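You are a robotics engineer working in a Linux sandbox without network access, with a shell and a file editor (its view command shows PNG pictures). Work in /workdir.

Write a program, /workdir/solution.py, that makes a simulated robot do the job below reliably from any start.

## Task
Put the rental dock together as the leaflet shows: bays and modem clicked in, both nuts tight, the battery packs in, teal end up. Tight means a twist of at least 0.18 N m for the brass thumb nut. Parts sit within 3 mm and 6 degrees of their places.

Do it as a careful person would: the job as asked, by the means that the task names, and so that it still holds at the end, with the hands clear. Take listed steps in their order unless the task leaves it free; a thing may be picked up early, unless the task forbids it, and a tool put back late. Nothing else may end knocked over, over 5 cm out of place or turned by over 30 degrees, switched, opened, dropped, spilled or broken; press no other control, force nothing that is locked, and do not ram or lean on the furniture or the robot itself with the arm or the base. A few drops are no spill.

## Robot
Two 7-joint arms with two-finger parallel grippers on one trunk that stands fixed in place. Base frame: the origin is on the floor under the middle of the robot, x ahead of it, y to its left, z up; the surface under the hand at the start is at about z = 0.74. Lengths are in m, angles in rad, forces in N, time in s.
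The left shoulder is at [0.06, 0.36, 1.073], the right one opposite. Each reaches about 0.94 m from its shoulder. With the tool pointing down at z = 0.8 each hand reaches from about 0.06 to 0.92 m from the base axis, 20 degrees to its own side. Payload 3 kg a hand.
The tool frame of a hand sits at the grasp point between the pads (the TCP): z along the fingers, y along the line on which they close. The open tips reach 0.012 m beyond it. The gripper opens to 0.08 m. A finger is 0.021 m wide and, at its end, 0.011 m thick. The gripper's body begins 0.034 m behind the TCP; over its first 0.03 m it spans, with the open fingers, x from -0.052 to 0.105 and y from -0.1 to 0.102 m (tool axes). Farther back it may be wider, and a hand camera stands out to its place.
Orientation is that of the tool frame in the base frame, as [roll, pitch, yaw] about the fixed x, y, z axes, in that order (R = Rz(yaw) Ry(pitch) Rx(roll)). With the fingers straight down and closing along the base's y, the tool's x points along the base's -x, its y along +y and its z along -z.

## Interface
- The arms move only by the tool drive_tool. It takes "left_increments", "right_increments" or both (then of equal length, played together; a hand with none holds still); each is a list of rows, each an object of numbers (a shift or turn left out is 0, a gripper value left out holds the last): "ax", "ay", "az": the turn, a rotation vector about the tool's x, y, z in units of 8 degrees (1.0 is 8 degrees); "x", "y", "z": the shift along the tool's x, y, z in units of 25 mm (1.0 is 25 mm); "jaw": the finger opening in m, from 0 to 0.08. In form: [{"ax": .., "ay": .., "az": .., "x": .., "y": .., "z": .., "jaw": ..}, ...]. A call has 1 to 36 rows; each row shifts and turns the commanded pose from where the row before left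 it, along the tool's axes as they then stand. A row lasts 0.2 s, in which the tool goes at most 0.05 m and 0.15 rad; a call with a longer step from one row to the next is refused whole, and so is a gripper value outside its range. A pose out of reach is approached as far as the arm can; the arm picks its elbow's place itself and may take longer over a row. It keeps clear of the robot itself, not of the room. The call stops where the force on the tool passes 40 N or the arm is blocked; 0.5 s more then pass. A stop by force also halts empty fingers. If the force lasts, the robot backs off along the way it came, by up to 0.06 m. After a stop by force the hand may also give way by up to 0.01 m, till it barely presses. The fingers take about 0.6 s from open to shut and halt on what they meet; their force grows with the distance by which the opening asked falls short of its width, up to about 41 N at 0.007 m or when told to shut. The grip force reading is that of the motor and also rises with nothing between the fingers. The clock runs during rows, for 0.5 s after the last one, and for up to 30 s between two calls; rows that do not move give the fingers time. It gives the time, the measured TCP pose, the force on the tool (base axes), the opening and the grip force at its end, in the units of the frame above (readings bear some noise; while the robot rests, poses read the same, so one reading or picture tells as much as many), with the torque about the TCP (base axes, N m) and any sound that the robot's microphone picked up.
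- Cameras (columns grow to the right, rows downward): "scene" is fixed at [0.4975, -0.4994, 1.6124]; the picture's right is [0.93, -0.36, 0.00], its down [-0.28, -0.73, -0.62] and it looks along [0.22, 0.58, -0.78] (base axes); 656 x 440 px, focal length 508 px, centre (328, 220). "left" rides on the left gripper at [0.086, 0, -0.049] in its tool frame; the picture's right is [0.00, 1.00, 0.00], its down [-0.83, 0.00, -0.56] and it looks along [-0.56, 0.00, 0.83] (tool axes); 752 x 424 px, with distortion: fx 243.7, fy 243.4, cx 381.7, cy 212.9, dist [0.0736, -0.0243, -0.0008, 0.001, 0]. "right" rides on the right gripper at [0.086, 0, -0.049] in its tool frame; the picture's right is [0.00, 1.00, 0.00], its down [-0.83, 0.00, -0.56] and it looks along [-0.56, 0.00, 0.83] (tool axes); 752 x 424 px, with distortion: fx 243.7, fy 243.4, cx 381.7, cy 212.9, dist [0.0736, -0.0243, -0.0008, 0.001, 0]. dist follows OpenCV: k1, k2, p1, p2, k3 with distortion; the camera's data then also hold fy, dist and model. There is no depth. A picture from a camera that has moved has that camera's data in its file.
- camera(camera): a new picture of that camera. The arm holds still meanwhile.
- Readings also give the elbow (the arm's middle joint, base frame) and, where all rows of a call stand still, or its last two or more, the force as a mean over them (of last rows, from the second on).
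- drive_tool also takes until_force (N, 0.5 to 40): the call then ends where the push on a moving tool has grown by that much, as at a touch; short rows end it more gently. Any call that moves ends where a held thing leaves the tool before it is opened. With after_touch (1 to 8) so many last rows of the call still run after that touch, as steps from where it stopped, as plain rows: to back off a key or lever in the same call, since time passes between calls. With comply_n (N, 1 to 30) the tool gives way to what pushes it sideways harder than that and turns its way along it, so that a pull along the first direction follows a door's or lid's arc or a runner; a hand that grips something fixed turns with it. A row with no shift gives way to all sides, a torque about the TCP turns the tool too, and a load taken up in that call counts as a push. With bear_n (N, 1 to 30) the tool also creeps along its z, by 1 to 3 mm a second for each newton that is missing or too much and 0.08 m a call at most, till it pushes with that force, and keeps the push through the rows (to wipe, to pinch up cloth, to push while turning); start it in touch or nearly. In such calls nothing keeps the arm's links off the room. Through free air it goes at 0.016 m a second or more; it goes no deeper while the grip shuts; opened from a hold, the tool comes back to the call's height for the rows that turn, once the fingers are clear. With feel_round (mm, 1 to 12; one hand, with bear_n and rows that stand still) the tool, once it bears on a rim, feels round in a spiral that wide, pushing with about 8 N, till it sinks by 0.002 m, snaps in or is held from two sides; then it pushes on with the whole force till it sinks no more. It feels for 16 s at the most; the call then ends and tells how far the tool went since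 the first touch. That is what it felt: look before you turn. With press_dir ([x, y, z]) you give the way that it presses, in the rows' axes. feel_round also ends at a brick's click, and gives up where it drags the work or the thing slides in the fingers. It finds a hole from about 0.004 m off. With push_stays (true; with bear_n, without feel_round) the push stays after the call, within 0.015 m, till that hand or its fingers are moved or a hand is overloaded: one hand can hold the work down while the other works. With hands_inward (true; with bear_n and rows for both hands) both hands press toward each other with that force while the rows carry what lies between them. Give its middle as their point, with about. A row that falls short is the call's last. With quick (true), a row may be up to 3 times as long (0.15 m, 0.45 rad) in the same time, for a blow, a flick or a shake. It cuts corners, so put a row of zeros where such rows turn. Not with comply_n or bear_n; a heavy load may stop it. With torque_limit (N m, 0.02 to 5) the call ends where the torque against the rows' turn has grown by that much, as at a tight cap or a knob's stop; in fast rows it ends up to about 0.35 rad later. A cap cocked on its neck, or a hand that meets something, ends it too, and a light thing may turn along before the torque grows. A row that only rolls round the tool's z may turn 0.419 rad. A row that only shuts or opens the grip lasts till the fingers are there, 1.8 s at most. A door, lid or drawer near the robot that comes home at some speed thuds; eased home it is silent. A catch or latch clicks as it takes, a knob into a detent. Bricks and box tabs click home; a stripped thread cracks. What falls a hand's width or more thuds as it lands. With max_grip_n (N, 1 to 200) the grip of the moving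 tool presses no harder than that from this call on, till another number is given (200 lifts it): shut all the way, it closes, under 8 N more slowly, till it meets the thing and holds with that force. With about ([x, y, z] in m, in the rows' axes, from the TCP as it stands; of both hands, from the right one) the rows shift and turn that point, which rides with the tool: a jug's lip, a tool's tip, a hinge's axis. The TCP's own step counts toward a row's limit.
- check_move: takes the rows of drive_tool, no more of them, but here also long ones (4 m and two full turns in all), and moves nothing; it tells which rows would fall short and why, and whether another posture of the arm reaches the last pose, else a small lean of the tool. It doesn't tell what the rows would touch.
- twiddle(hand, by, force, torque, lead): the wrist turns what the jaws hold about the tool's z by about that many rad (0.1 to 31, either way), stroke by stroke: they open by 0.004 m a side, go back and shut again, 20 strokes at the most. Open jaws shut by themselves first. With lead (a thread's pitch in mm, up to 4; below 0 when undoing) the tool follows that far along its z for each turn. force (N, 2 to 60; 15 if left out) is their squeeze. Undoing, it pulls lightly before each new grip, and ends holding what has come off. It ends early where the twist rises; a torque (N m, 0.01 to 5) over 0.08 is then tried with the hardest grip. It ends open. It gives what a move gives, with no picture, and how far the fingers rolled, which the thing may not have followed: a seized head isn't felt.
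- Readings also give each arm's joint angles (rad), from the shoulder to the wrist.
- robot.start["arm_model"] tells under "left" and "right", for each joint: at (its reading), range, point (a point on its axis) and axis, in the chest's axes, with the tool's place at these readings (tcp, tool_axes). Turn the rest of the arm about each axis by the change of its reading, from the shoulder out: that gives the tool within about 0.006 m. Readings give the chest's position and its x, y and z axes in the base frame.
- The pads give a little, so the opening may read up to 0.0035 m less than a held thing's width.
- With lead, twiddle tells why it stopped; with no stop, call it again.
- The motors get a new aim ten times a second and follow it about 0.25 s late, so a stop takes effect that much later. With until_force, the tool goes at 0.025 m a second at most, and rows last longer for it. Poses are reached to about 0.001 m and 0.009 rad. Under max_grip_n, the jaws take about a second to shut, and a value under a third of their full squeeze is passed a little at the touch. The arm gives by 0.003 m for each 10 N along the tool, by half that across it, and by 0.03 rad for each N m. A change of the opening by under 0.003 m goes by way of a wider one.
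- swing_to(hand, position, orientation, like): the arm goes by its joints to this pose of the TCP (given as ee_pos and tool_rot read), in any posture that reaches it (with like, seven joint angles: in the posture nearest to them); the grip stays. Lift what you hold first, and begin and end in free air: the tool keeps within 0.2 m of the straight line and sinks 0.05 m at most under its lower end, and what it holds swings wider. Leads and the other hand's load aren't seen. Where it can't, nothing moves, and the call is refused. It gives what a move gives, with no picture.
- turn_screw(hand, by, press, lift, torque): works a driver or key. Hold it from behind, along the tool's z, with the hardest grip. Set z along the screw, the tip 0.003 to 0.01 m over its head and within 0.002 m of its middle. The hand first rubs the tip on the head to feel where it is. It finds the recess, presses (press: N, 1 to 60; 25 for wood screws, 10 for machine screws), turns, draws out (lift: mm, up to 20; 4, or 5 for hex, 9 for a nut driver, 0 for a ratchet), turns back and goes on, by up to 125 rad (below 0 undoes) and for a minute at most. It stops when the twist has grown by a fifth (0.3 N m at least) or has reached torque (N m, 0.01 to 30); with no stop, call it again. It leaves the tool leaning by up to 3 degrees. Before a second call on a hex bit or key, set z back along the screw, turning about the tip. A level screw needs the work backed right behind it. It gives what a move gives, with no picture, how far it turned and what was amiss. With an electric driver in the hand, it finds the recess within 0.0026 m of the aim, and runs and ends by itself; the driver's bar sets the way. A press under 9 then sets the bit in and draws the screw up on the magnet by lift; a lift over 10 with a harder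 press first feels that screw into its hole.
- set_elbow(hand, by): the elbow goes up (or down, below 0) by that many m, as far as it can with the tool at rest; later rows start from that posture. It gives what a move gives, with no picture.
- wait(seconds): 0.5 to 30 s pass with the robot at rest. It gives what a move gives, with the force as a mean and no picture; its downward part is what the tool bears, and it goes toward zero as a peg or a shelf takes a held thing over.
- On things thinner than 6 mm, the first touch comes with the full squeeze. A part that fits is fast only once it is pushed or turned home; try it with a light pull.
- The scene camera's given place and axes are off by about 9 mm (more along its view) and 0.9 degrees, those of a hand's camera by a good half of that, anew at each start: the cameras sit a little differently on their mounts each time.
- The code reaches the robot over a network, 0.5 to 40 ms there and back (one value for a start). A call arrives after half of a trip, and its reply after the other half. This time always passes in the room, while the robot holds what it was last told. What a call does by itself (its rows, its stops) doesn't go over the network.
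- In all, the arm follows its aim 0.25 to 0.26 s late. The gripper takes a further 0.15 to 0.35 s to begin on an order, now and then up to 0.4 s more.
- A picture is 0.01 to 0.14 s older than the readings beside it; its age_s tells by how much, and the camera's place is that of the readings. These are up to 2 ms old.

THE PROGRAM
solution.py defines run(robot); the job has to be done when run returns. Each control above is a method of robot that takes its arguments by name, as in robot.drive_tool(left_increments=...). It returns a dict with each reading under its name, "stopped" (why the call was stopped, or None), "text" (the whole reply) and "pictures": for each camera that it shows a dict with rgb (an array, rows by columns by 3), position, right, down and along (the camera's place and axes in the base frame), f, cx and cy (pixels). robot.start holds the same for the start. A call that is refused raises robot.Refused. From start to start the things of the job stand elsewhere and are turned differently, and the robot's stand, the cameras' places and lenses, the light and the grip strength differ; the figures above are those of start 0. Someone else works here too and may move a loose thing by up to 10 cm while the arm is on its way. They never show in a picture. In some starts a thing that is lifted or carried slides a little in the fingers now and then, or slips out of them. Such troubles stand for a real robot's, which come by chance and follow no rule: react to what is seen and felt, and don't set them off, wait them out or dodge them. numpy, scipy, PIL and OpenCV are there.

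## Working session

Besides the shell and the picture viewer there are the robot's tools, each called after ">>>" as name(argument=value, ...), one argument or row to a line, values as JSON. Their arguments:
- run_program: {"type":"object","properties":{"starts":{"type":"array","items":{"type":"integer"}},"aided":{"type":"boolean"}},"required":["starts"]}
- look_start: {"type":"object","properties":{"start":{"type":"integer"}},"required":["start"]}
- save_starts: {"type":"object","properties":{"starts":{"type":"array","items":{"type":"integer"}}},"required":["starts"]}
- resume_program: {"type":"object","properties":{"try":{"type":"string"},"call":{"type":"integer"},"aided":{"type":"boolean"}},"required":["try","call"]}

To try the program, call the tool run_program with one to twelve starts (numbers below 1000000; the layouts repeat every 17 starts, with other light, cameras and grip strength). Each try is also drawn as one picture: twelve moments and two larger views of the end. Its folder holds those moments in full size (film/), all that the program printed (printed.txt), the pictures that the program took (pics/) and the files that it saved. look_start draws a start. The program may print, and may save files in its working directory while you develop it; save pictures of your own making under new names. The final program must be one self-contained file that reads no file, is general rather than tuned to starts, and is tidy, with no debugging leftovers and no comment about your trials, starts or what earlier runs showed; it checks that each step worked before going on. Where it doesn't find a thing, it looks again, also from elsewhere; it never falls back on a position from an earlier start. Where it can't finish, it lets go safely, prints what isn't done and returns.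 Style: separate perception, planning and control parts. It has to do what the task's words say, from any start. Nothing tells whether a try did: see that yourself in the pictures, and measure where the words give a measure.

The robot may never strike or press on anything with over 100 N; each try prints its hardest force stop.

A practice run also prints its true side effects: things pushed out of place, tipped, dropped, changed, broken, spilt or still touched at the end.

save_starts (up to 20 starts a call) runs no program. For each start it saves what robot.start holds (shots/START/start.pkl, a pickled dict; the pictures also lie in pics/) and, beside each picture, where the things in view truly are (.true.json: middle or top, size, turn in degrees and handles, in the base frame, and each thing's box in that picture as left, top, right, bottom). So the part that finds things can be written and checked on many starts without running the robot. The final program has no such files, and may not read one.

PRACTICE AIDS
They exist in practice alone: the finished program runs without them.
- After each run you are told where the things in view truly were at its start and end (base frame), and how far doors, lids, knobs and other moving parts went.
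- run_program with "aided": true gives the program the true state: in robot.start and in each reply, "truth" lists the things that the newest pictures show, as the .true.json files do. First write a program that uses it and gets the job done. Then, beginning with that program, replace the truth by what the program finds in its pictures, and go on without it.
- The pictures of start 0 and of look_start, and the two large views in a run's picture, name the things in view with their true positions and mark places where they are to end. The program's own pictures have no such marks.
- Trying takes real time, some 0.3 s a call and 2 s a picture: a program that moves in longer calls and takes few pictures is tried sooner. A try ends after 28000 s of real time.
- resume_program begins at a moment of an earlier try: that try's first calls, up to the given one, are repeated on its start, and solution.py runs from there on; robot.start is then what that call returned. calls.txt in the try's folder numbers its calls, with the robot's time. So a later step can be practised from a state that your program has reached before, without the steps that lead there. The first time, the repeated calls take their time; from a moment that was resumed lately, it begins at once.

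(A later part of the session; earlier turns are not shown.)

```bash
cd /workdir && cat src/30_planning.py
```

```text
# ======================================================================================
# Planning: which hand takes a part how, where it may rest on the way, and the paths.
# ======================================================================================

SHOULDERS = {"left": np.array([0.06, 0.36, 1.073]), "right": np.array([0.06, -0.36, 1.073])}
DOWN = np.diag([-1.0, 1, -1, 1])
PARKING = {side: shift([0.38, np.sign(shoulder[1]) * 0.5, 1.08]) @ DOWN for side, shoulder in SHOULDERS.items()}
YAW_RANGE = 2.86  # to either side of the wrist's middle
CAMERA_PLACE, CAMERA_AXIS = np.array([0.086, 0, -0.049]), np.array([-0.56, 0, 0.828])
HOVER = 0.09
STROKE_STEP = 0.14


def raised(pose, height):
    return shift(Z * height) @ pose


def hanging(tool):
    """The tool's frame, turned about the line on which the fingers close till its z points down."""
    return tool @ turn(Y * np.arctan2(-tool[2, 0], -tool[2, 2]))


def backed_off(tool, distance):
    """A tool pose moved upward without moving along the line on which the fingers close."""
    return shift(hanging(tool)[:3, 2] * -distance) @ tool


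def middle_yaw(side, positions):
    """The hand's yaw at which its last joint is in the middle of its range."""
    away = positions - SHOULDERS[side]
    return np.arctan2(away[..., 1], away[..., 0]) - np.sign(SHOULDERS[side][1]) * np.pi / 4


def hand_yaw(side, poses):
    middle = middle_yaw(side, poses[..., :3, 3])
    yaw = np.arctan2(-poses[..., 1, 0] - poses[..., 0, 1], poses[..., 1, 1] - poses[..., 0, 0])
    return middle + wrap(yaw - middle)


def lean(poses):
    return np.arccos(np.clip(-poses[..., 2, 2], -1, 1))


def reach_left(side, poses):
    """How much farther the arm could stretch at these poses of its tool."""
    axis = poses[..., :3, 2]
    wrist = poses[..., :3, 3] - 0.207 * axis - SHOULDERS[side]
    along = dot(wrist, axis)
    return 0.719 - np.hypot(along, np.linalg.norm(wrist - along[..., None] * axis, axis=-1) - 0.088)


def strain(side, poses):
    """A cost of tool poses that grows with lean and near the arm's limits; infinite beyond them."""
    reach = np.minimum(reach_left(side, poses), reach_left(side, raised(poses, HOVER)))
    yaw = YAW_RANGE - abs(hand_yaw(side, poses) - middle_yaw(side, poses[..., :3, 3]))
    cost = lean(poses) ** 2 + 0.3 * np.maximum(1 - reach / 0.025, 0) ** 2 + 0.3 * np.maximum(1 - yaw / 0.5, 0) ** 2
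    return np.where((reach > 0.003) & (yaw > 0.08), cost, np.inf)


def between(side, start, end, step, turn_step, ramp=1):
    """Poses along a straight move that keeps the wrist in its range, slow at both ends for ramp rows."""
    first, last = (np.r_[pose[:3, 3], unit(np.cross(pose[:3, 2], Z)) * lean(pose), hand_yaw(side, pose)]
                   for pose in (start, end))
    change = last - first
    length = max(np.linalg.norm(change[:3]) / step, (np.linalg.norm(change[3:6]) + abs(change[6])) / turn_step)
    speeds = np.zeros(0)
    while speeds.sum() <= length:
        ranks = np.arange(1, len(speeds) + 2)
        speeds = np.minimum(np.minimum(ranks, ranks[::-1]) / ramp, 1)
    states = first + change * (np.cumsum(speeds) / speeds.sum())[:, None]
    return [shift(state[:3]) @ turn(state[3:6]) @ turn(Z * state[6]) @ DOWN for state in states]


def surface(shape, spacing):
    """Points all over the faces of a shape's solids."""
    points = []
    for low, high in zip(shape.lows, shape.highs):
        grid = np.array(list(product(*(np.linspace(a, b, 2 + int((b - a) / spacing)) for a, b in zip(low, high)))))
        points.extend(grid[((grid == low) | (grid == high)).any(1)])
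    return np.array(points)


BALL_POINTS = BALL_RADIUS * unit(surface(Shape(box("hand", ORIGIN, (20, 20), -10, 10)), 2 * MM))
HAND_POINTS = np.vstack([surface(HAND, 9 * MM), *(middle + BALL_POINTS for middle in HAND_BALLS)])
FINGER_POINTS = surface(finger_shape(2 * MM), 4 * MM)


def finger_points(opening):
    return FINGER_POINTS + np.sign(FINGER_POINTS) * Y * (opening / 2 - MM)


class Terrain:
    """The height of the work over each square millimetre, also widened by two safety margins."""

    CORNER, CELLS = np.array([0.25, -0.8]), np.array([1000, 1600])

    def __init__(self, things):
        self.exact = np.zeros(self.CELLS[::-1], np.float32)
        patches = [thing.points[thing.shape.edges.solid == solid]
                   for thing in things for solid in set(thing.shape.edges.solid)]
        for patch in sorted(patches, key=lambda patch: patch[:, 2].max()):
            cv2.fillConvexPoly(self.exact, cv2.convexHull(self._cells(patch)), patch[:, 2].max())
        self.narrow, self.wide = (cv2.dilate(self.exact, cv2.getStructuringElement(cv2.MORPH_ELLIPSE, (size, size)))
                                  for size in (5, 13))

    @classmethod
    def of(cls, world, without=None):
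        return cls([*world.around(without), Thing(LEAFLET, world.board.pose)])

    def _cells(self, points):
        return np.round((points[:, :2] - self.CORNER) / MM).astype(np.int32)

    def under(self, points, heights):
        column, row = np.clip(self._cells(points), 0, self.CELLS - 1).T
        return heights[row, column]

    def gap(self, points, heights):
        return (points[:, 2] - self.under(points, heights)).min()

    def admits(self, tool, opening):
        """Whether the hand has room at a pose, and so on the way straight down to it."""
        return (self.gap(apply(tool, finger_points(opening)), self.narrow) > 0.4 * MM
                and self.gap(apply(tool, HAND_POINTS), self.wide) > 4 * MM)


# Where a part can be held: the axis along which the fingers close, the point between
# their tips, the width there, and a cost that puts the better holds first.
HOLDS = {
    BAY: [(Y, (0, 0, 44), 23.4, 0), (X, (0, 0, 44), 70.2, 0.5), (X, (0, 0, 33), 70.2, 0.6),
          (Y, (22, 0, 42), 23.4, 0.6), (Y, (-22, 0, 42), 23.4, 0.6)],
    MODEM: [(Y, (0, 0, 25), 30, 0), (X, (0, 0, 25), 14, 0.1), (Y, (0, 0, 20), 30, 0.3), (X, (0, 0, 20), 14, 0.4)],
    NUT: [(turn(Z * angle)[:3, 1], (0, 0, height), 26, cost)
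          for angle in np.arange(12) * np.pi / 12 for height, cost in ((10.5, 0), (12.5, 0.25))],
    COVER: [(Y, (48.1, 0, 18), 71, 0)]
    + [(Y, (x, y, 3.5), 19.3, cost) for x, cost in ((6, 0.3), (-12, 0.7)) for y in (-22.5, 22.5)],
    SIGN: [(Y, (0, 0, 101), 56, 0), (X, (0, 0, 101), 3.3, 0.3)],
    PACK: [(X, (0, 0, 110), 61.7, 0), (Y, (0, 0, 110), 14.6, 0.1)],
}
SEATING_LEAN = {BAY: 0.42, MODEM: 0.42, NUT: 1.3, COVER: 0.85, SIGN: 0.55, PACK: 0.55}
RESTING_LEAN = 1.1

PICK_GAP, RELEASE_GAP = 4 * MM, 2.5 * MM

# The tool's pose in a part's frame as it closes and as it holds: the two differ where there is
# room for the hand only askew, so that the closing fingers turn the part.
Grasp = namedtuple("Grasp", "closing holding width opening cost")
Transfer = namedtuple("Transfer", "side thing grasp goal")


def opening_for(width, gap):
    return min(width + 2 * gap, WIDEST)


@lru_cache(None)
def grasps_of(part):
    """Grasps from every side round each hold."""
    grasps = []
    pitches = np.r_[np.arange(-8, 9) * 0.1, np.linspace(0.95, 2 * np.pi - 0.95, 24)]
    bites = ((6, 0), (3, 0.05), (9.3, 0.15))
    for (axis, anchor, width, cost), flip, pitch, (bite, extra) in product(HOLDS[part], (1, -1), pitches, bites):
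        along = turn(axis * pitch)[:3, :3] @ -Z
        pose = shift((np.array(anchor) - along * bite) * MM)
        pose[:3, :3] = np.column_stack([np.cross(flip * axis, along), flip * axis, along])
        for skew in (0, -0.2, 0.2, -0.4, 0.4) if part in (BAY, MODEM) and abs(pitch) < 0.9 else (0,):
            opening = opening_for((width + 21 * abs(np.sin(skew))) / np.cos(skew) * MM, PICK_GAP)
            grasps.append(Grasp(turn(Z * skew) @ pose, pose, width * MM, opening, cost + extra + 2.5 * abs(skew)))
    return grasps


@lru_cache(None)
def fits_round(part, index):
    """Whether the open hand stays clear of the part that it is about to take."""
    grasp = grasps_of(part)[index]
    for points, margin in ((finger_points(grasp.opening), 1.5 * MM), (HAND_POINTS, 3 * MM)):
        points = apply(grasp.closing, points)
        points = points[((points > part.low - margin) & (points < part.high + margin)).all(1), None]
        inside = ((points > part.lows - margin) & (points < part.highs + margin)).all(2)
        radial = np.linalg.norm((points - (part.lows + part.highs) / 2)[..., :2], axis=2)
        if (inside & (~part.rounds | (radial < (part.highs - part.lows)[:, 0] / 2 + margin))).any():
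            return False
    return True


def alike(part, pose):
    """The poses that are the same to a part as the one given."""
    count = 12 if part.round else 2 if part.half_turn else 1
    return [pose @ turn(Z * 2 * np.pi * k / count) for k in range(count)]


class Picks:
    """The grasps with which a thing can be taken where it is; sides holds a cost for each hand."""

    def __init__(self, thing, terrain, sides):
        self.thing, self.terrain, self.sides = thing, terrain, list(sides)
        self.grasps = grasps_of(thing.shape)
        closing, self.holding, _, _, costs = map(np.array, zip(*self.grasps))
        self.poses = thing.pose @ closing
        slope = self.poses[:, 2, 1]
        costs = np.where((lean(self.poses) < RESTING_LEAN) & (abs(slope) < 0.5), costs + slope ** 2, np.inf)
        self.costs = np.array([costs + extra + 0.5 * strain(side, self.poses) for side, extra in sides.items()])
        self.checked = set()

    def _has_room(self, index):
        if index not in self.checked:
            self.checked.add(index)
            if not (self.terrain.admits(self.poses[index], self.grasps[index].opening)
                    and fits_round(self.thing.shape, index)):
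                self.costs[:, index] = np.inf
        return np.isfinite(self.costs[:, index]).any()

    def transfers(self, goals, most_lean):
        """The ways to set the thing at one of the goals, each with its cost, best first."""
        usable = np.flatnonzero(np.isfinite(self.costs).any(0))
        places = np.array(goals)[:, None] @ self.holding[usable]
        totals = np.array([np.where(lean(places) < most_lean, costs[usable] + strain(side, places), np.inf)
                           for side, costs in zip(self.sides, self.costs)])
        for flat in np.argsort(totals, axis=None)[:np.isfinite(totals).sum()]:
            side, goal, rank = np.unravel_index(flat, totals.shape)
            grasp = self.grasps[usable[rank]]
            if self._has_room(usable[rank]) and self.terrain.admits(places[goal, rank],
                                                                    opening_for(grasp.width, RELEASE_GAP)):
                yield totals[side, goal, rank], Transfer(self.sides[side], self.thing, grasp, goals[goal])


def resting_places(world, thing, terrain):
    """Poses in which a part can stand upright for a new grip, those with the most room first."""
    part, board = thing.shape, world.board
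    if part in STANDS:
        return [board.pose @ place for place in STANDS[part]
                if not any(overlap(Thing(part, board.pose @ place), other) for other in world.loose
                           if other is not thing)]
    bare, places = Terrain([board]), []
    footprint = surface(part.hull, 4 * MM)
    footprint = footprint[footprint[:, 2] == footprint[:, 2].min()]
    open_board = abs(terrain.exact - board.pose[2, 3]) < MM
    room = cv2.distanceTransform(open_board.astype(np.uint8), cv2.DIST_L2, 3) * MM
    for x, y, yaw in product(range(-80, 200, 20), range(-340, 341, 20), (0, np.pi / 2)):
        pose = board.pose @ at((x, y)) @ turn(Z * yaw)
        points = apply(pose, footprint)
        ground = bare.under(points, bare.exact)
        feet = footprint[ground > ground.max() - MM, :2]
        steady = (np.maximum(feet.min(0), -feet.max(0)) < -0.1 * part.hull.size[:2].min()).all()
        free = terrain.under(points, terrain.wide).max() < ground.max() + MM
        if steady and free and (part is COVER or open_board[tuple(terrain._cells(points).T[::-1])].all()):
            cost = np.linalg.norm(pose[:2, 3] - thing.pose[:2, 3]) + pose[0, 3]
            cost -= 4 * min(terrain.under(points, room).min(), 0.07)
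            places.append((cost, raised(pose, ground.max() - pose[2, 3])))
    return [pose for _, pose in sorted(places, key=lambda place: place[0])]


def plans(world, step, sides):
    """Transfers that bring a part to a step's place; after them, those that bring one to a better start."""
    part = step.part
    goals = alike(part, world.goal(step))
    choices = [Picks(thing, Terrain.of(world, thing), sides) for thing in world.loose if thing.shape is part]
    direct = merge(*(picks.transfers(goals, SEATING_LEAN[part]) for picks in choices), key=lambda option: option[0])
    for _, transfer in islice(direct, 30):
        yield transfer, True
    for picks in choices:
        options = []
        for place in resting_places(world, picks.thing, picks.terrain)[:60]:
            rests = [place, place @ turn(Z * np.pi)] if part is COVER else alike(part, place)
            for first, transfer in islice(picks.transfers(rests, RESTING_LEAN), 1):
                onward = Picks(Thing(part, transfer.goal), picks.terrain, sides).transfers(goals, SEATING_LEAN[part])
                second, _ = next(onward, (100 + len(options), None))
                if abs(transfer.goal - picks.thing.pose).max() > 5 * MM:
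                    options.append((first + second + 0.03 * len(options), transfer))
            if len(options) == 12:
                break
        for _, transfer in sorted(options, key=lambda option: option[0]):
            yield transfer, False


def route(side, start, end, terrain, load=()):
    """The corners of the lowest safe way between two tool poses: up, across and down."""
    points = np.vstack([HAND_POINTS[::3], finger_points(WIDEST)[::5], finger_points(0)[::5], *load])
    floor = BOARD_LEVEL + 0.065
    for height in np.arange(min(start[2, 3], end[2, 3]), 1.2, 0.01):
        first, last = (raised(pose, max(height - pose[2, 3], 0)) for pose in (start, end))
        swept = (apply(pose, points) for pose in [first, *between(side, first, last, 0.012, 0.08)])
        if all(cloud[:, 2].min() > floor and terrain.gap(cloud, terrain.wide) > 0.012 for cloud in swept):
            return [first, last, end]
    return None


def viewpoint(side, target, yaw, slant, distance):
    """A tool pose, high above all parts, whose camera looks at a target from as near as the arm reaches."""
    rotation = turn(Z * yaw) @ turn(Y * (0.595 - slant)) @ DOWN
    pose = shift(target - apply(rotation, CAMERA_PLACE + CAMERA_AXIS * distance)) @ rotation
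    pose = raised(pose, max(BOARD_LEVEL + 0.17 - apply(pose, HAND_POINTS)[:, 2].min(), 0.925 - pose[2, 3], 0))
    homeward = unit((SHOULDERS[side] - pose[:3, 3]) * (1, 1, 0))
    while reach_left(side, pose) < 0.02:
        pose = shift(homeward * 0.01) @ pose
    return pose


def strokes(terrain, seat, opening):
    """The ways to turn a nut on its seat, best first: each a hand and its poses through one clockwise stroke."""
    options, head = [], seat[:3, 3] + Z * 10.5 * MM
    for side, pitch in product(SHOULDERS, (0, -0.3, 0.3)):
        grip = turn(Y * pitch) @ DOWN @ shift(Z * -6 * MM)
        yaws = middle_yaw(side, head) + np.arange(YAW_RANGE - 0.3, 0.3 - YAW_RANGE, -STROKE_STEP)
        poses = np.array([shift(head) @ turn(Z * yaw) @ grip for yaw in yaws])
        free = (reach_left(side, poses) > 0.015) & [terrain.admits(pose, opening) for pose in poses]
        for ok, run in groupby(zip(poses, free), key=lambda pair: pair[1]):
            run = np.array([pose for pose, _ in run])
            spare = max(len(run) - 17, 0) // 2
            run = run[spare:len(run) - spare]
            if ok and len(run) > 3:
                merit = len(run) * STROKE_STEP - 1.5 * abs(pitch) + min(reach_left(side, run).min(), 0.1)
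                options.append((merit, side, run))
    return [option[1:] for option in sorted(options, key=lambda option: -option[0])]
```

```bash
cd /workdir && cat src/40_control.py src/50_job.py
```

```text
# ======================================================================================
# Control: the arms.
# ======================================================================================

NUT_OPENING, NUT_TWIST = 0.034, 0.35


class Trouble(Exception):
    """Something did not go as planned; place, if known, is where to look for what has changed."""

    def __init__(self, message, place=None):
        super().__init__(message)
        self.place = place


def rows_through(start, poses):
    """The rows of drive_tool that lead the tool from a pose through the others."""
    rows = []
    for before, after in zip([start, *poses], poses):
        step = np.r_[(inverse(before) @ after)[:3, 3] / 0.025, rotation_between(before, after) / np.radians(8)]
        rows.append(dict(zip(("x", "y", "z", "ax", "ay", "az"), map(float, step))))
    return rows


class Link:
    """The robot with its newest readings, and the number of clicks that it has heard."""

    def __init__(self, robot):
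        self.robot, self.readings, self.clicks = robot, robot.start, 0

    def call(self, control, **arguments):
        try:
            self.readings = getattr(self.robot, control)(**arguments)
        except self.robot.Refused as refusal:
            raise Trouble(f"the robot refused {control}: {refusal}") from refusal
        self.clicks += any("snap" in line for line in self.readings["text"].splitlines() if "heard" in line)
        return self.readings


class Arm:
    """One arm. While it carries a thing, hold is the thing's pose in the tool frame."""

    MOST_ROWS = 36

    def __init__(self, link, side):
        self.link, self.side, self.camera = link, side, Camera()
        self.load = self.hold = self.held_width = None

    def reading(self, name):
        return np.array(self.link.readings[f"{self.side}_{name}"])

    @property
    def pose(self):
        pose = shift(self.reading("ee_pos"))
        pose[:3, :3] = Rotation.from_euler("xyz", self.reading("tool_rot")).as_matrix()
        return pose

    @property
    def opening(self):
        return float(self.reading("width"))

    def drive(self, rows, **options):
        """Plays rows; returns why they were stopped, if they were."""
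        for first in range(0, len(rows), self.MOST_ROWS):
            reply = self.link.call("drive_tool", **{f"{self.side}_increments": rows[first:first + self.MOST_ROWS]},
                                   **options)
            self._mind_load()
            if reply["stopped"]:
                return reply["stopped"]
        return None

    def _mind_load(self):
        if self.load:
            self.load.pose = self.pose @ self.hold
            if self.opening < self.held_width / 2:
                raise Trouble(f"the {self.load.shape.name} slipped out of the fingers", self.load.middle)

    def _path(self, corners, step, turn_step, ramp):
        return [pose for start, end in zip([self.pose, *corners], corners) if not np.allclose(start, end)
                for pose in between(self.side, start, end, step, turn_step, ramp)]

    def can_follow(self, corners):
        rows = rows_through(self.pose, self._path(corners, 0.3, 1.0, 1))
        try:
            reply = self.link.robot.check_move(**{f"{self.side}_increments": rows})
        except self.link.robot.Refused:
            return False
        return "every row is in reach" in reply["text"]

    def glide(self, *corners, step=0.04):
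        """Moves through free air in straight lines."""
        stopped = self.drive(rows_through(self.pose, self._path(corners, step, 0.14, 3)))
        if stopped or np.linalg.norm((self.pose - corners[-1])[:3, 3]) > 0.012:
            raise Trouble(f"the {self.side} arm did not get where it was sent ({stopped})")

    def align(self, pose, point=(0, 0, 0), tolerance=0.25 * MM):
        """Comes to a pose in free air so that a point of the tool frame is exactly in its place."""
        for _ in range(4):
            miss = apply(pose, point) - apply(self.pose, point)
            angle = np.linalg.norm(rotation_between(self.pose, pose))
            if np.linalg.norm(miss[:2]) < tolerance and abs(miss[2]) < MM and angle < 0.012:
                return
            if self.feel(pose, 6, 5 * MM, 0.1):
                raise Trouble(f"the {self.side} hand touched something where it should be free", self.pose[:3, 3])

    def feel(self, pose, force, step=MM, turn_step=0.02):
        """Moves to a pose unless the push grows by force on the way; returns whether it did."""
        return bool(self.drive(rows_through(self.pose, self._path([pose], step, turn_step, 1)), until_force=force))

    def feel_round(self, force):
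        """Searches in a small spiral for the opening under the held part, and presses it in."""
        self.drive([{}] * 2, bear_n=force, feel_round=4, press_dir=(-self.pose[2, :3]).tolist())

    def wedge(self):
        """Turns the held card in its slot till it touches both walls, so that it cannot lean."""
        axis = shift(self.load.middle)
        poses = [axis @ turn(Z * angle) @ inverse(axis) @ self.pose for angle in np.linspace(0.003, 0.06, 20)]
        self.drive(rows_through(self.pose, poses), torque_limit=0.06)

    def grip(self, opening):
        self.drive([{"jaw": float(opening)}])

    def take(self, thing, grasp):
        """Shuts the fingers on a thing that lies between them."""
        self.grip(0)
        self.link.call("wait", seconds=0.5)
        if not max(grasp.width - 4.5 * MM, 0.3 * MM) < self.opening < grasp.width + 1.5 * MM:
            raise Trouble(f"the fingers did not close well on the {thing.shape.name}", thing.middle)
        meant = thing.pose @ grasp.closing
        miss = np.r_[(inverse(self.pose) @ meant)[:3, 3], rotation_between(self.pose, meant)] * (1, 0, 1, 0, 1, 0)
        self.load, self.hold, self.held_width = thing, nudge(miss) @ inverse(grasp.holding), self.opening

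    def release(self, width):
        """Lets go of a thing of that width in two stages, so as not to jolt it."""
        self.load = None
        for gap in (0.4 * MM, RELEASE_GAP):
            self.grip(opening_for(width, gap))

    @property
    def twist(self):
        """The torque with which something resists a clockwise turn about the vertical."""
        return self.reading("ft_torque")[2]

    def screw(self, stroke, height):
        """Turns the nut between the open fingers down its thread, stroke by stroke; returns the twist reached."""
        back, seated = [], False
        for _ in range(int(1.6 * THREAD_LENGTH / THREAD_LEAD / STROKE_STEP / (len(stroke) - 1)) + 2):
            self.drive(back + [{"jaw": 0.0}])
            poses = [raised(pose, max(height - THREAD_LEAD * STROKE_STEP * k, 0)) for k, pose in enumerate(stroke)]
            if not seated:
                seated = bool(self.drive(rows_through(self.pose, poses[1:]), torque_limit=0.1))
            while seated and self.twist < NUT_TWIST and hand_yaw(self.side, self.pose) > hand_yaw(self.side, poses[-1]):
                axis = shift(apply(poses[0], Z * 6 * MM))
                self.drive(rows_through(self.pose, [axis @ turn(Z * -0.05) @ inverse(axis) @ self.pose]))
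            if self.twist >= NUT_TWIST:
                break
            turned = hand_yaw(self.side, poses[0]) - hand_yaw(self.side, self.pose)
            height, seated = max(height - THREAD_LEAD * turned, 0), False
            passed = [raised(pose, height) for pose in stroke[:int(abs(turned) / STROKE_STEP) + 1]]
            back = [{"jaw": NUT_OPENING}] + rows_through(self.pose, passed[::-1])
        return self.twist

    def view(self, picture):
        return View(picture, self.camera, [Thing(finger_shape(self.opening, 1.5), self.pose)])

    def look(self):
        """A picture, taken once the arm has come to rest."""
        for _ in range(4):
            before = self.pose
            self.link.call("wait", seconds=0.5)
            if abs(self.pose - before)[:3, 3].max() < 0.35 * MM and abs(self.pose - before).max() < 0.003:
                break
        self._mind_load()
        return self.view(self.link.robot.camera(camera=self.side)["pictures"][self.side])

# ======================================================================================
# The job.
# ======================================================================================

# Views as (target's place and height in millimetres from the case, the hand's yaw, the camera's slant).
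# Yaws are those of the left hand; the right hand mirrors them.
RING = [((23, 19, 30), 0.7, 0.3), ((30, 0, 30), 0, 0.75), ((19, -23, 30), -0.9, 0.2),
        ((0, -30, 30), -1.6, 0.65), ((-26, -15, 30), -2.6, 0.45)]
ZONES = {
    "left": [((80, 300, 10), -1.3, 0.5), ((-60, 120, 10), -0.5, 0.15), ((190, 220, 10), 0, 0.6),
             ((30, 280, 10), 0.6, 0.45)],
    "right": [((200, 0, 10), -1.3, 0.5), ((-70, -60, 10), -0.3, 0.15), ((70, -250, 50), 0.5, 0.5)],
}
CLOSE_UPS = [(0.5, 0.25), (-0.7, 0.5), (-2.0, 0.35)]
ATTEMPTS = 8


class Job:
    def __init__(self, robot):
        self.link, self.world = Link(robot), World()
        self.arms = {side: Arm(self.link, side) for side in SHOULDERS}
        self.done = []

    # ---- Getting about -----------------------------------------------------------------

    def is_parked(self, side):
        return abs(self.arms[side].pose - PARKING[side]).max() < 0.03

    def park(self, side):
        if not self.is_parked(side):
            self.travel(self.arms[side], PARKING[side])

    def use(self, side):
        """That arm, with the other one out of its way."""
        self.park("left" if side == "right" else "right")
        return self.arms[side]

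    def way(self, arm, start, end, load=None, hold=None):
        if not self.world.board:
            return [end]
        points = [apply(hold, load.shape.corners)] if load else []
        corners = route(arm.side, start, end, Terrain.of(self.world, load), points)
        if corners is None:
            raise Trouble(f"there is no free way for the {arm.side} arm")
        return corners

    def travel(self, arm, pose):
        arm.glide(*self.way(arm, arm.pose, pose, arm.load, arm.hold))

    # ---- Looking -----------------------------------------------------------------------

    def look_from(self, side, sights):
        """Pictures of (target, yaw, slant) sights by one hand, leaving out those that it cannot reach."""
        arm, views = self.use(side), []
        arm.grip(WIDEST)
        for target, yaw, slant in sights:
            yaw *= np.sign(SHOULDERS[side][1])
            corners = self.way(arm, arm.pose, viewpoint(side, np.array(target), yaw, slant, 0.23))
            if arm.can_follow(corners):
                arm.glide(*corners)
                views.append(arm.look())
        return views

    def on_board(self, sights):
        return [(apply(self.world.board.pose, np.array(place) * MM), yaw, slant) for place, yaw, slant in sights]

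    def find_case(self, attempt):
        world = self.world
        views = [] if attempt else [arm.view(self.link.robot.start["pictures"][side])
                                    for side, arm in self.arms.items()]
        for side, y in (("left", 0.12 - 0.06 * attempt), ("right", -0.12)):
            views += self.look_from(side, [((0.68, y, 0.86), -0.5 * attempt, 0.35)])
            if world.spot_case(views):
                return views
        raise Trouble("the case is nowhere to be seen")

    def survey(self):
        """Finds the case, calibrates the hand cameras on it and finds all parts."""
        for attempt in range(3):
            wide, ring = self.find_case(attempt), []
            for side in SHOULDERS:
                ring += self.look_from(side, self.on_board(RING))
                wide += self.look_from(side, self.on_board(ZONES[side]))
            if self.world.calibrate(ring, wide):
                self.world.expect_in_stands()
                self.world.take_stock(wide + ring[1::2])
                return
        raise Trouble("the pictures of the case do not fit together")

    def hunt(self, place=None):
        """Looks closely at a place, and then all over the board, until nothing is missing."""
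        world, views = self.world, []
        rounds = [(side, self.on_board(ZONES[side] + RING[::2])) for side in SHOULDERS]
        if place is not None:
            side = min(SHOULDERS, key=lambda side: np.linalg.norm(place - SHOULDERS[side]))
            rounds.insert(0, (side, [(np.r_[place[:2], BOARD_LEVEL], *angles) for angles in CLOSE_UPS]))
        for side, sights in rounds:
            views += self.look_from(side, sights)
            if views:
                world.follow(world.case, views)
                world.take_stock(views)
            if not world.missing():
                return

    def check_load(self, arm):
        """Sees how the part sits in the fingers; returns the picture."""
        views = [arm.look()]
        if not self.world.follow(arm.load, views, (SLIDING, GRIPPED), hanging(arm.pose)):
            raise Trouble(f"the {arm.load.shape.name} is not seen where it should be in the hand", arm.load.middle)
        arm.hold = inverse(arm.pose) @ arm.load.pose
        return views

    def check_dock(self, views):
        if not self.world.follow(self.world.case, views):
            raise Trouble("the dock is not where it was", self.world.case.middle)

    # ---- Handling ----------------------------------------------------------------------

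    def choose(self, step):
        """The best transfer toward a step that the arm can carry out, and whether it ends in the dock."""
        sides = {side: 0.1 * self.is_parked(side) for side in SHOULDERS}
        for transfer, direct in plans(self.world, step, sides):
            side, thing, grasp, goal = transfer
            arm, pick, place = self.use(side), thing.pose @ grasp.closing, goal @ grasp.holding
            if arm.can_follow([*self.way(arm, arm.pose, raised(pick, HOVER)), pick,
                               *self.way(arm, pick, place, thing, inverse(grasp.holding))]):
                return transfer, direct
        raise Trouble(f"no hand can get at a {step.part.name}")

    def pick(self, arm, thing, grasp):
        world, planned, views = self.world, thing.pose, []
        arm.grip(grasp.opening)
        self.travel(arm, raised(thing.pose @ grasp.closing, HOVER))
        for height in (0.025, 0.022):
            views.append(arm.look())
            if not world.follow(thing, views):
                world.loose.remove(thing)
            world.drop_absent(views[:1])
            pose = thing.pose @ grasp.closing
            if world.missing() or abs(thing.pose - planned)[:3, 3].max() > 6 * MM:
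                raise Trouble(f"something has changed round the {thing.shape.name}", planned[:3, 3])
            arm.align(backed_off(pose, height), tolerance=0.8 * MM)
        if arm.feel(pose, 4, 2.5 * MM):
            if np.linalg.norm((arm.pose - pose)[:3, 3]) > 2.5 * MM:
                raise Trouble(f"the hand touched something on its way to the {thing.shape.name}", thing.middle)
            arm.glide(backed_off(arm.pose, 0.7 * MM))
        arm.take(thing, grasp)
        arm.glide(raised(arm.pose, 0.04), step=0.015)
        self.check_load(arm)

    def let_go(self, arm, width):
        arm.release(width)
        arm.glide(backed_off(arm.pose, 0.04), step=0.015)

    def set_down(self, arm, goal, width):
        """Stands the held part on the board or in its stand."""
        self.travel(arm, raised(goal, 0.04) @ inverse(arm.hold))
        self.check_load(arm)
        arm.align(raised(goal, 0.035) @ inverse(arm.hold), arm.hold[:3, 3], 0.6 * MM)
        if not arm.feel(raised(goal, 5 * MM) @ inverse(arm.hold), 3, 3 * MM):
            arm.feel(raised(goal, -3 * MM) @ inverse(arm.hold), 2, 0.6 * MM)
        self.let_go(arm, width)

    def insert(self, arm, step, transfer):
        """Brings the held part to its place in the dock, presses it home if it is to click, and lets go."""
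        world, thing, width = self.world, arm.load, transfer.grasp.width
        spin = inverse(world.goal(step)) @ transfer.goal

        def above(height):
            return raised(world.goal(step), height) @ spin @ inverse(arm.hold)

        def height():
            return thing.pose[2, 3] - world.goal(step)[2, 3]

        self.travel(arm, above(step.entry + 0.025))
        self.check_dock(self.check_load(arm))
        clicks = self.link.clicks
        for _ in range(3):
            arm.align(above(step.entry + 5 * MM), arm.hold[:3, 3], 0.6 * MM)
            self.check_dock(self.check_load(arm))
            arm.align(above(step.entry + 3 * MM), arm.hold[:3, 3])
            arm.feel(above(-3 * MM), 4)
            for _ in range(2):
                if height() > step.inside:
                    arm.feel_round(max(step.push, 8))
            if step.push and height() < step.inside:
                arm.feel(raised(arm.pose, -0.015), step.push)
            if self.link.clicks > clicks if step.push else height() < step.inside:
                break
            arm.glide(raised(arm.pose, step.entry + 5 * MM - height()), step=0.01)
        else:
            raise Trouble(f"the {step.name} does not go in")
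        if step.part is SIGN:
            arm.wedge()
        self.let_go(arm, width)
        world.loose.remove(thing)
        world.built[step.name] = thing

    def inspect(self, arm, step):
        """Fits a part just built in to a new picture; returns how far its top is aside and above its place."""
        world, thing = self.world, self.world.built[step.name]
        views = [arm.look()]
        self.check_dock(views)
        if not world.follow(thing, views, [SEATED * (1, 1, 4 if step.part is NUT else 1, 1, 1, 1)], thing.pose):
            del world.built[step.name]
            raise Trouble(f"the {step.name} is not seen in its place", thing.middle)
        top = thing.shape.high * Z
        miss = apply(thing.pose, top) - apply(world.goal(step), top)
        return np.linalg.norm(miss[:2]), miss[2]

    def tighten(self, step):
        """Runs a nut that sits on its stud down and twists it tight."""
        world, nut = self.world, self.world.built[step.name]
        height = np.clip(nut.pose[2, 3] - world.goal(step)[2, 3], 0, THREAD_LENGTH)
        for side, stroke in strokes(Terrain.of(world, nut), world.goal(step), NUT_OPENING):
            arm = self.use(side)
            corners = self.way(arm, arm.pose, raised(stroke[0], height + 0.025))
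            if arm.can_follow([*corners, *stroke[::4], stroke[-1]]):
                break
        else:
            raise Trouble(f"no hand can turn {step.name}")
        arm.grip(NUT_OPENING)
        arm.glide(*corners)
        seat = world.goal(step)
        self.check_dock([arm.look()])
        stroke = shift((world.goal(step) - seat)[:3, 3]) @ stroke
        arm.align(raised(stroke[0], height + 0.022))
        if arm.feel(raised(stroke[0], height), 5, 2.5 * MM):
            raise Trouble(f"the hand touched something on its way to {step.name}", nut.middle)
        twist = arm.screw(stroke, height)
        arm.grip(NUT_OPENING)
        arm.glide(raised(arm.pose, 0.04), step=0.015)
        nut.pose = world.goal(step)
        if twist < NUT_TWIST or self.inspect(arm, step)[1] > 2 * MM:
            raise Trouble(f"{step.name} is not tight")

    # ---- The steps ---------------------------------------------------------------------

    def advance(self, step):
        """Works toward a step by one transfer; tells whether the step is done."""
        world = self.world
        if step.name not in world.built:
            if world.missing():
                self.hunt()
            transfer, direct = self.choose(step)
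            arm = self.arms[transfer.side]
            self.pick(arm, transfer.thing, transfer.grasp)
            if not direct:
                self.set_down(arm, transfer.goal, transfer.grasp.width)
                return False
            self.insert(arm, step, transfer)
            self.inspect(arm, step)
        if step.part is NUT:
            self.tighten(step)
        return True

    def free_hands(self):
        """Puts down what a hand still holds and takes both hands up."""
        for arm in self.arms.values():
            if arm.load and arm.opening > arm.held_width / 2:
                terrain = Terrain.of(self.world, arm.load)
                for place in resting_places(self.world, arm.load, terrain):
                    goal = min(alike(arm.load.shape, place), key=lambda goal: abs(goal - arm.load.pose).sum())
                    tool = goal @ inverse(arm.hold)
                    if np.isfinite(strain(arm.side, tool)) and terrain.admits(tool, opening_for(arm.opening, PICK_GAP)):
                        self.set_down(arm, goal, arm.held_width + 2 * MM)
                        break
            if arm.load:
                self.world.loose.remove(arm.load)
                arm.load = None
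            if arm.pose[2, 3] < 0.92:
                arm.grip(opening_for(arm.opening, PICK_GAP))
                arm.glide(raised(arm.pose, 0.92 - arm.pose[2, 3]), step=0.015)

    def carry_out(self, step):
        """Works at a step until it is done, looking round anew after each trouble."""
        trouble = None
        for _ in range(ATTEMPTS):
            try:
                if trouble:
                    self.free_hands()
                    self.hunt(trouble.place)
                    trouble = None
                if self.advance(step):
                    return
            except Trouble as caught:
                print(f"{step.name}: {caught}")
                trouble = caught
        raise Trouble(f"the {step.name} could not be fitted")

    def work(self):
        self.survey()
        for step in STEPS:
            self.carry_out(step)
            self.done.append(step)

    def leave(self):
        self.free_hands()
        for side in SHOULDERS:
            self.park(side)


def run(robot):
    job = Job(robot)
    for stage in (job.work, job.leave):
        try:
            stage()
        except Trouble as trouble:
            print(f"Stopped: {trouble}")
    undone = [step.name for step in STEPS if not any(step is done for done in job.done)]
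    print("Not done: " + ", ".join(undone) if undone else "The dock is put together.")
```

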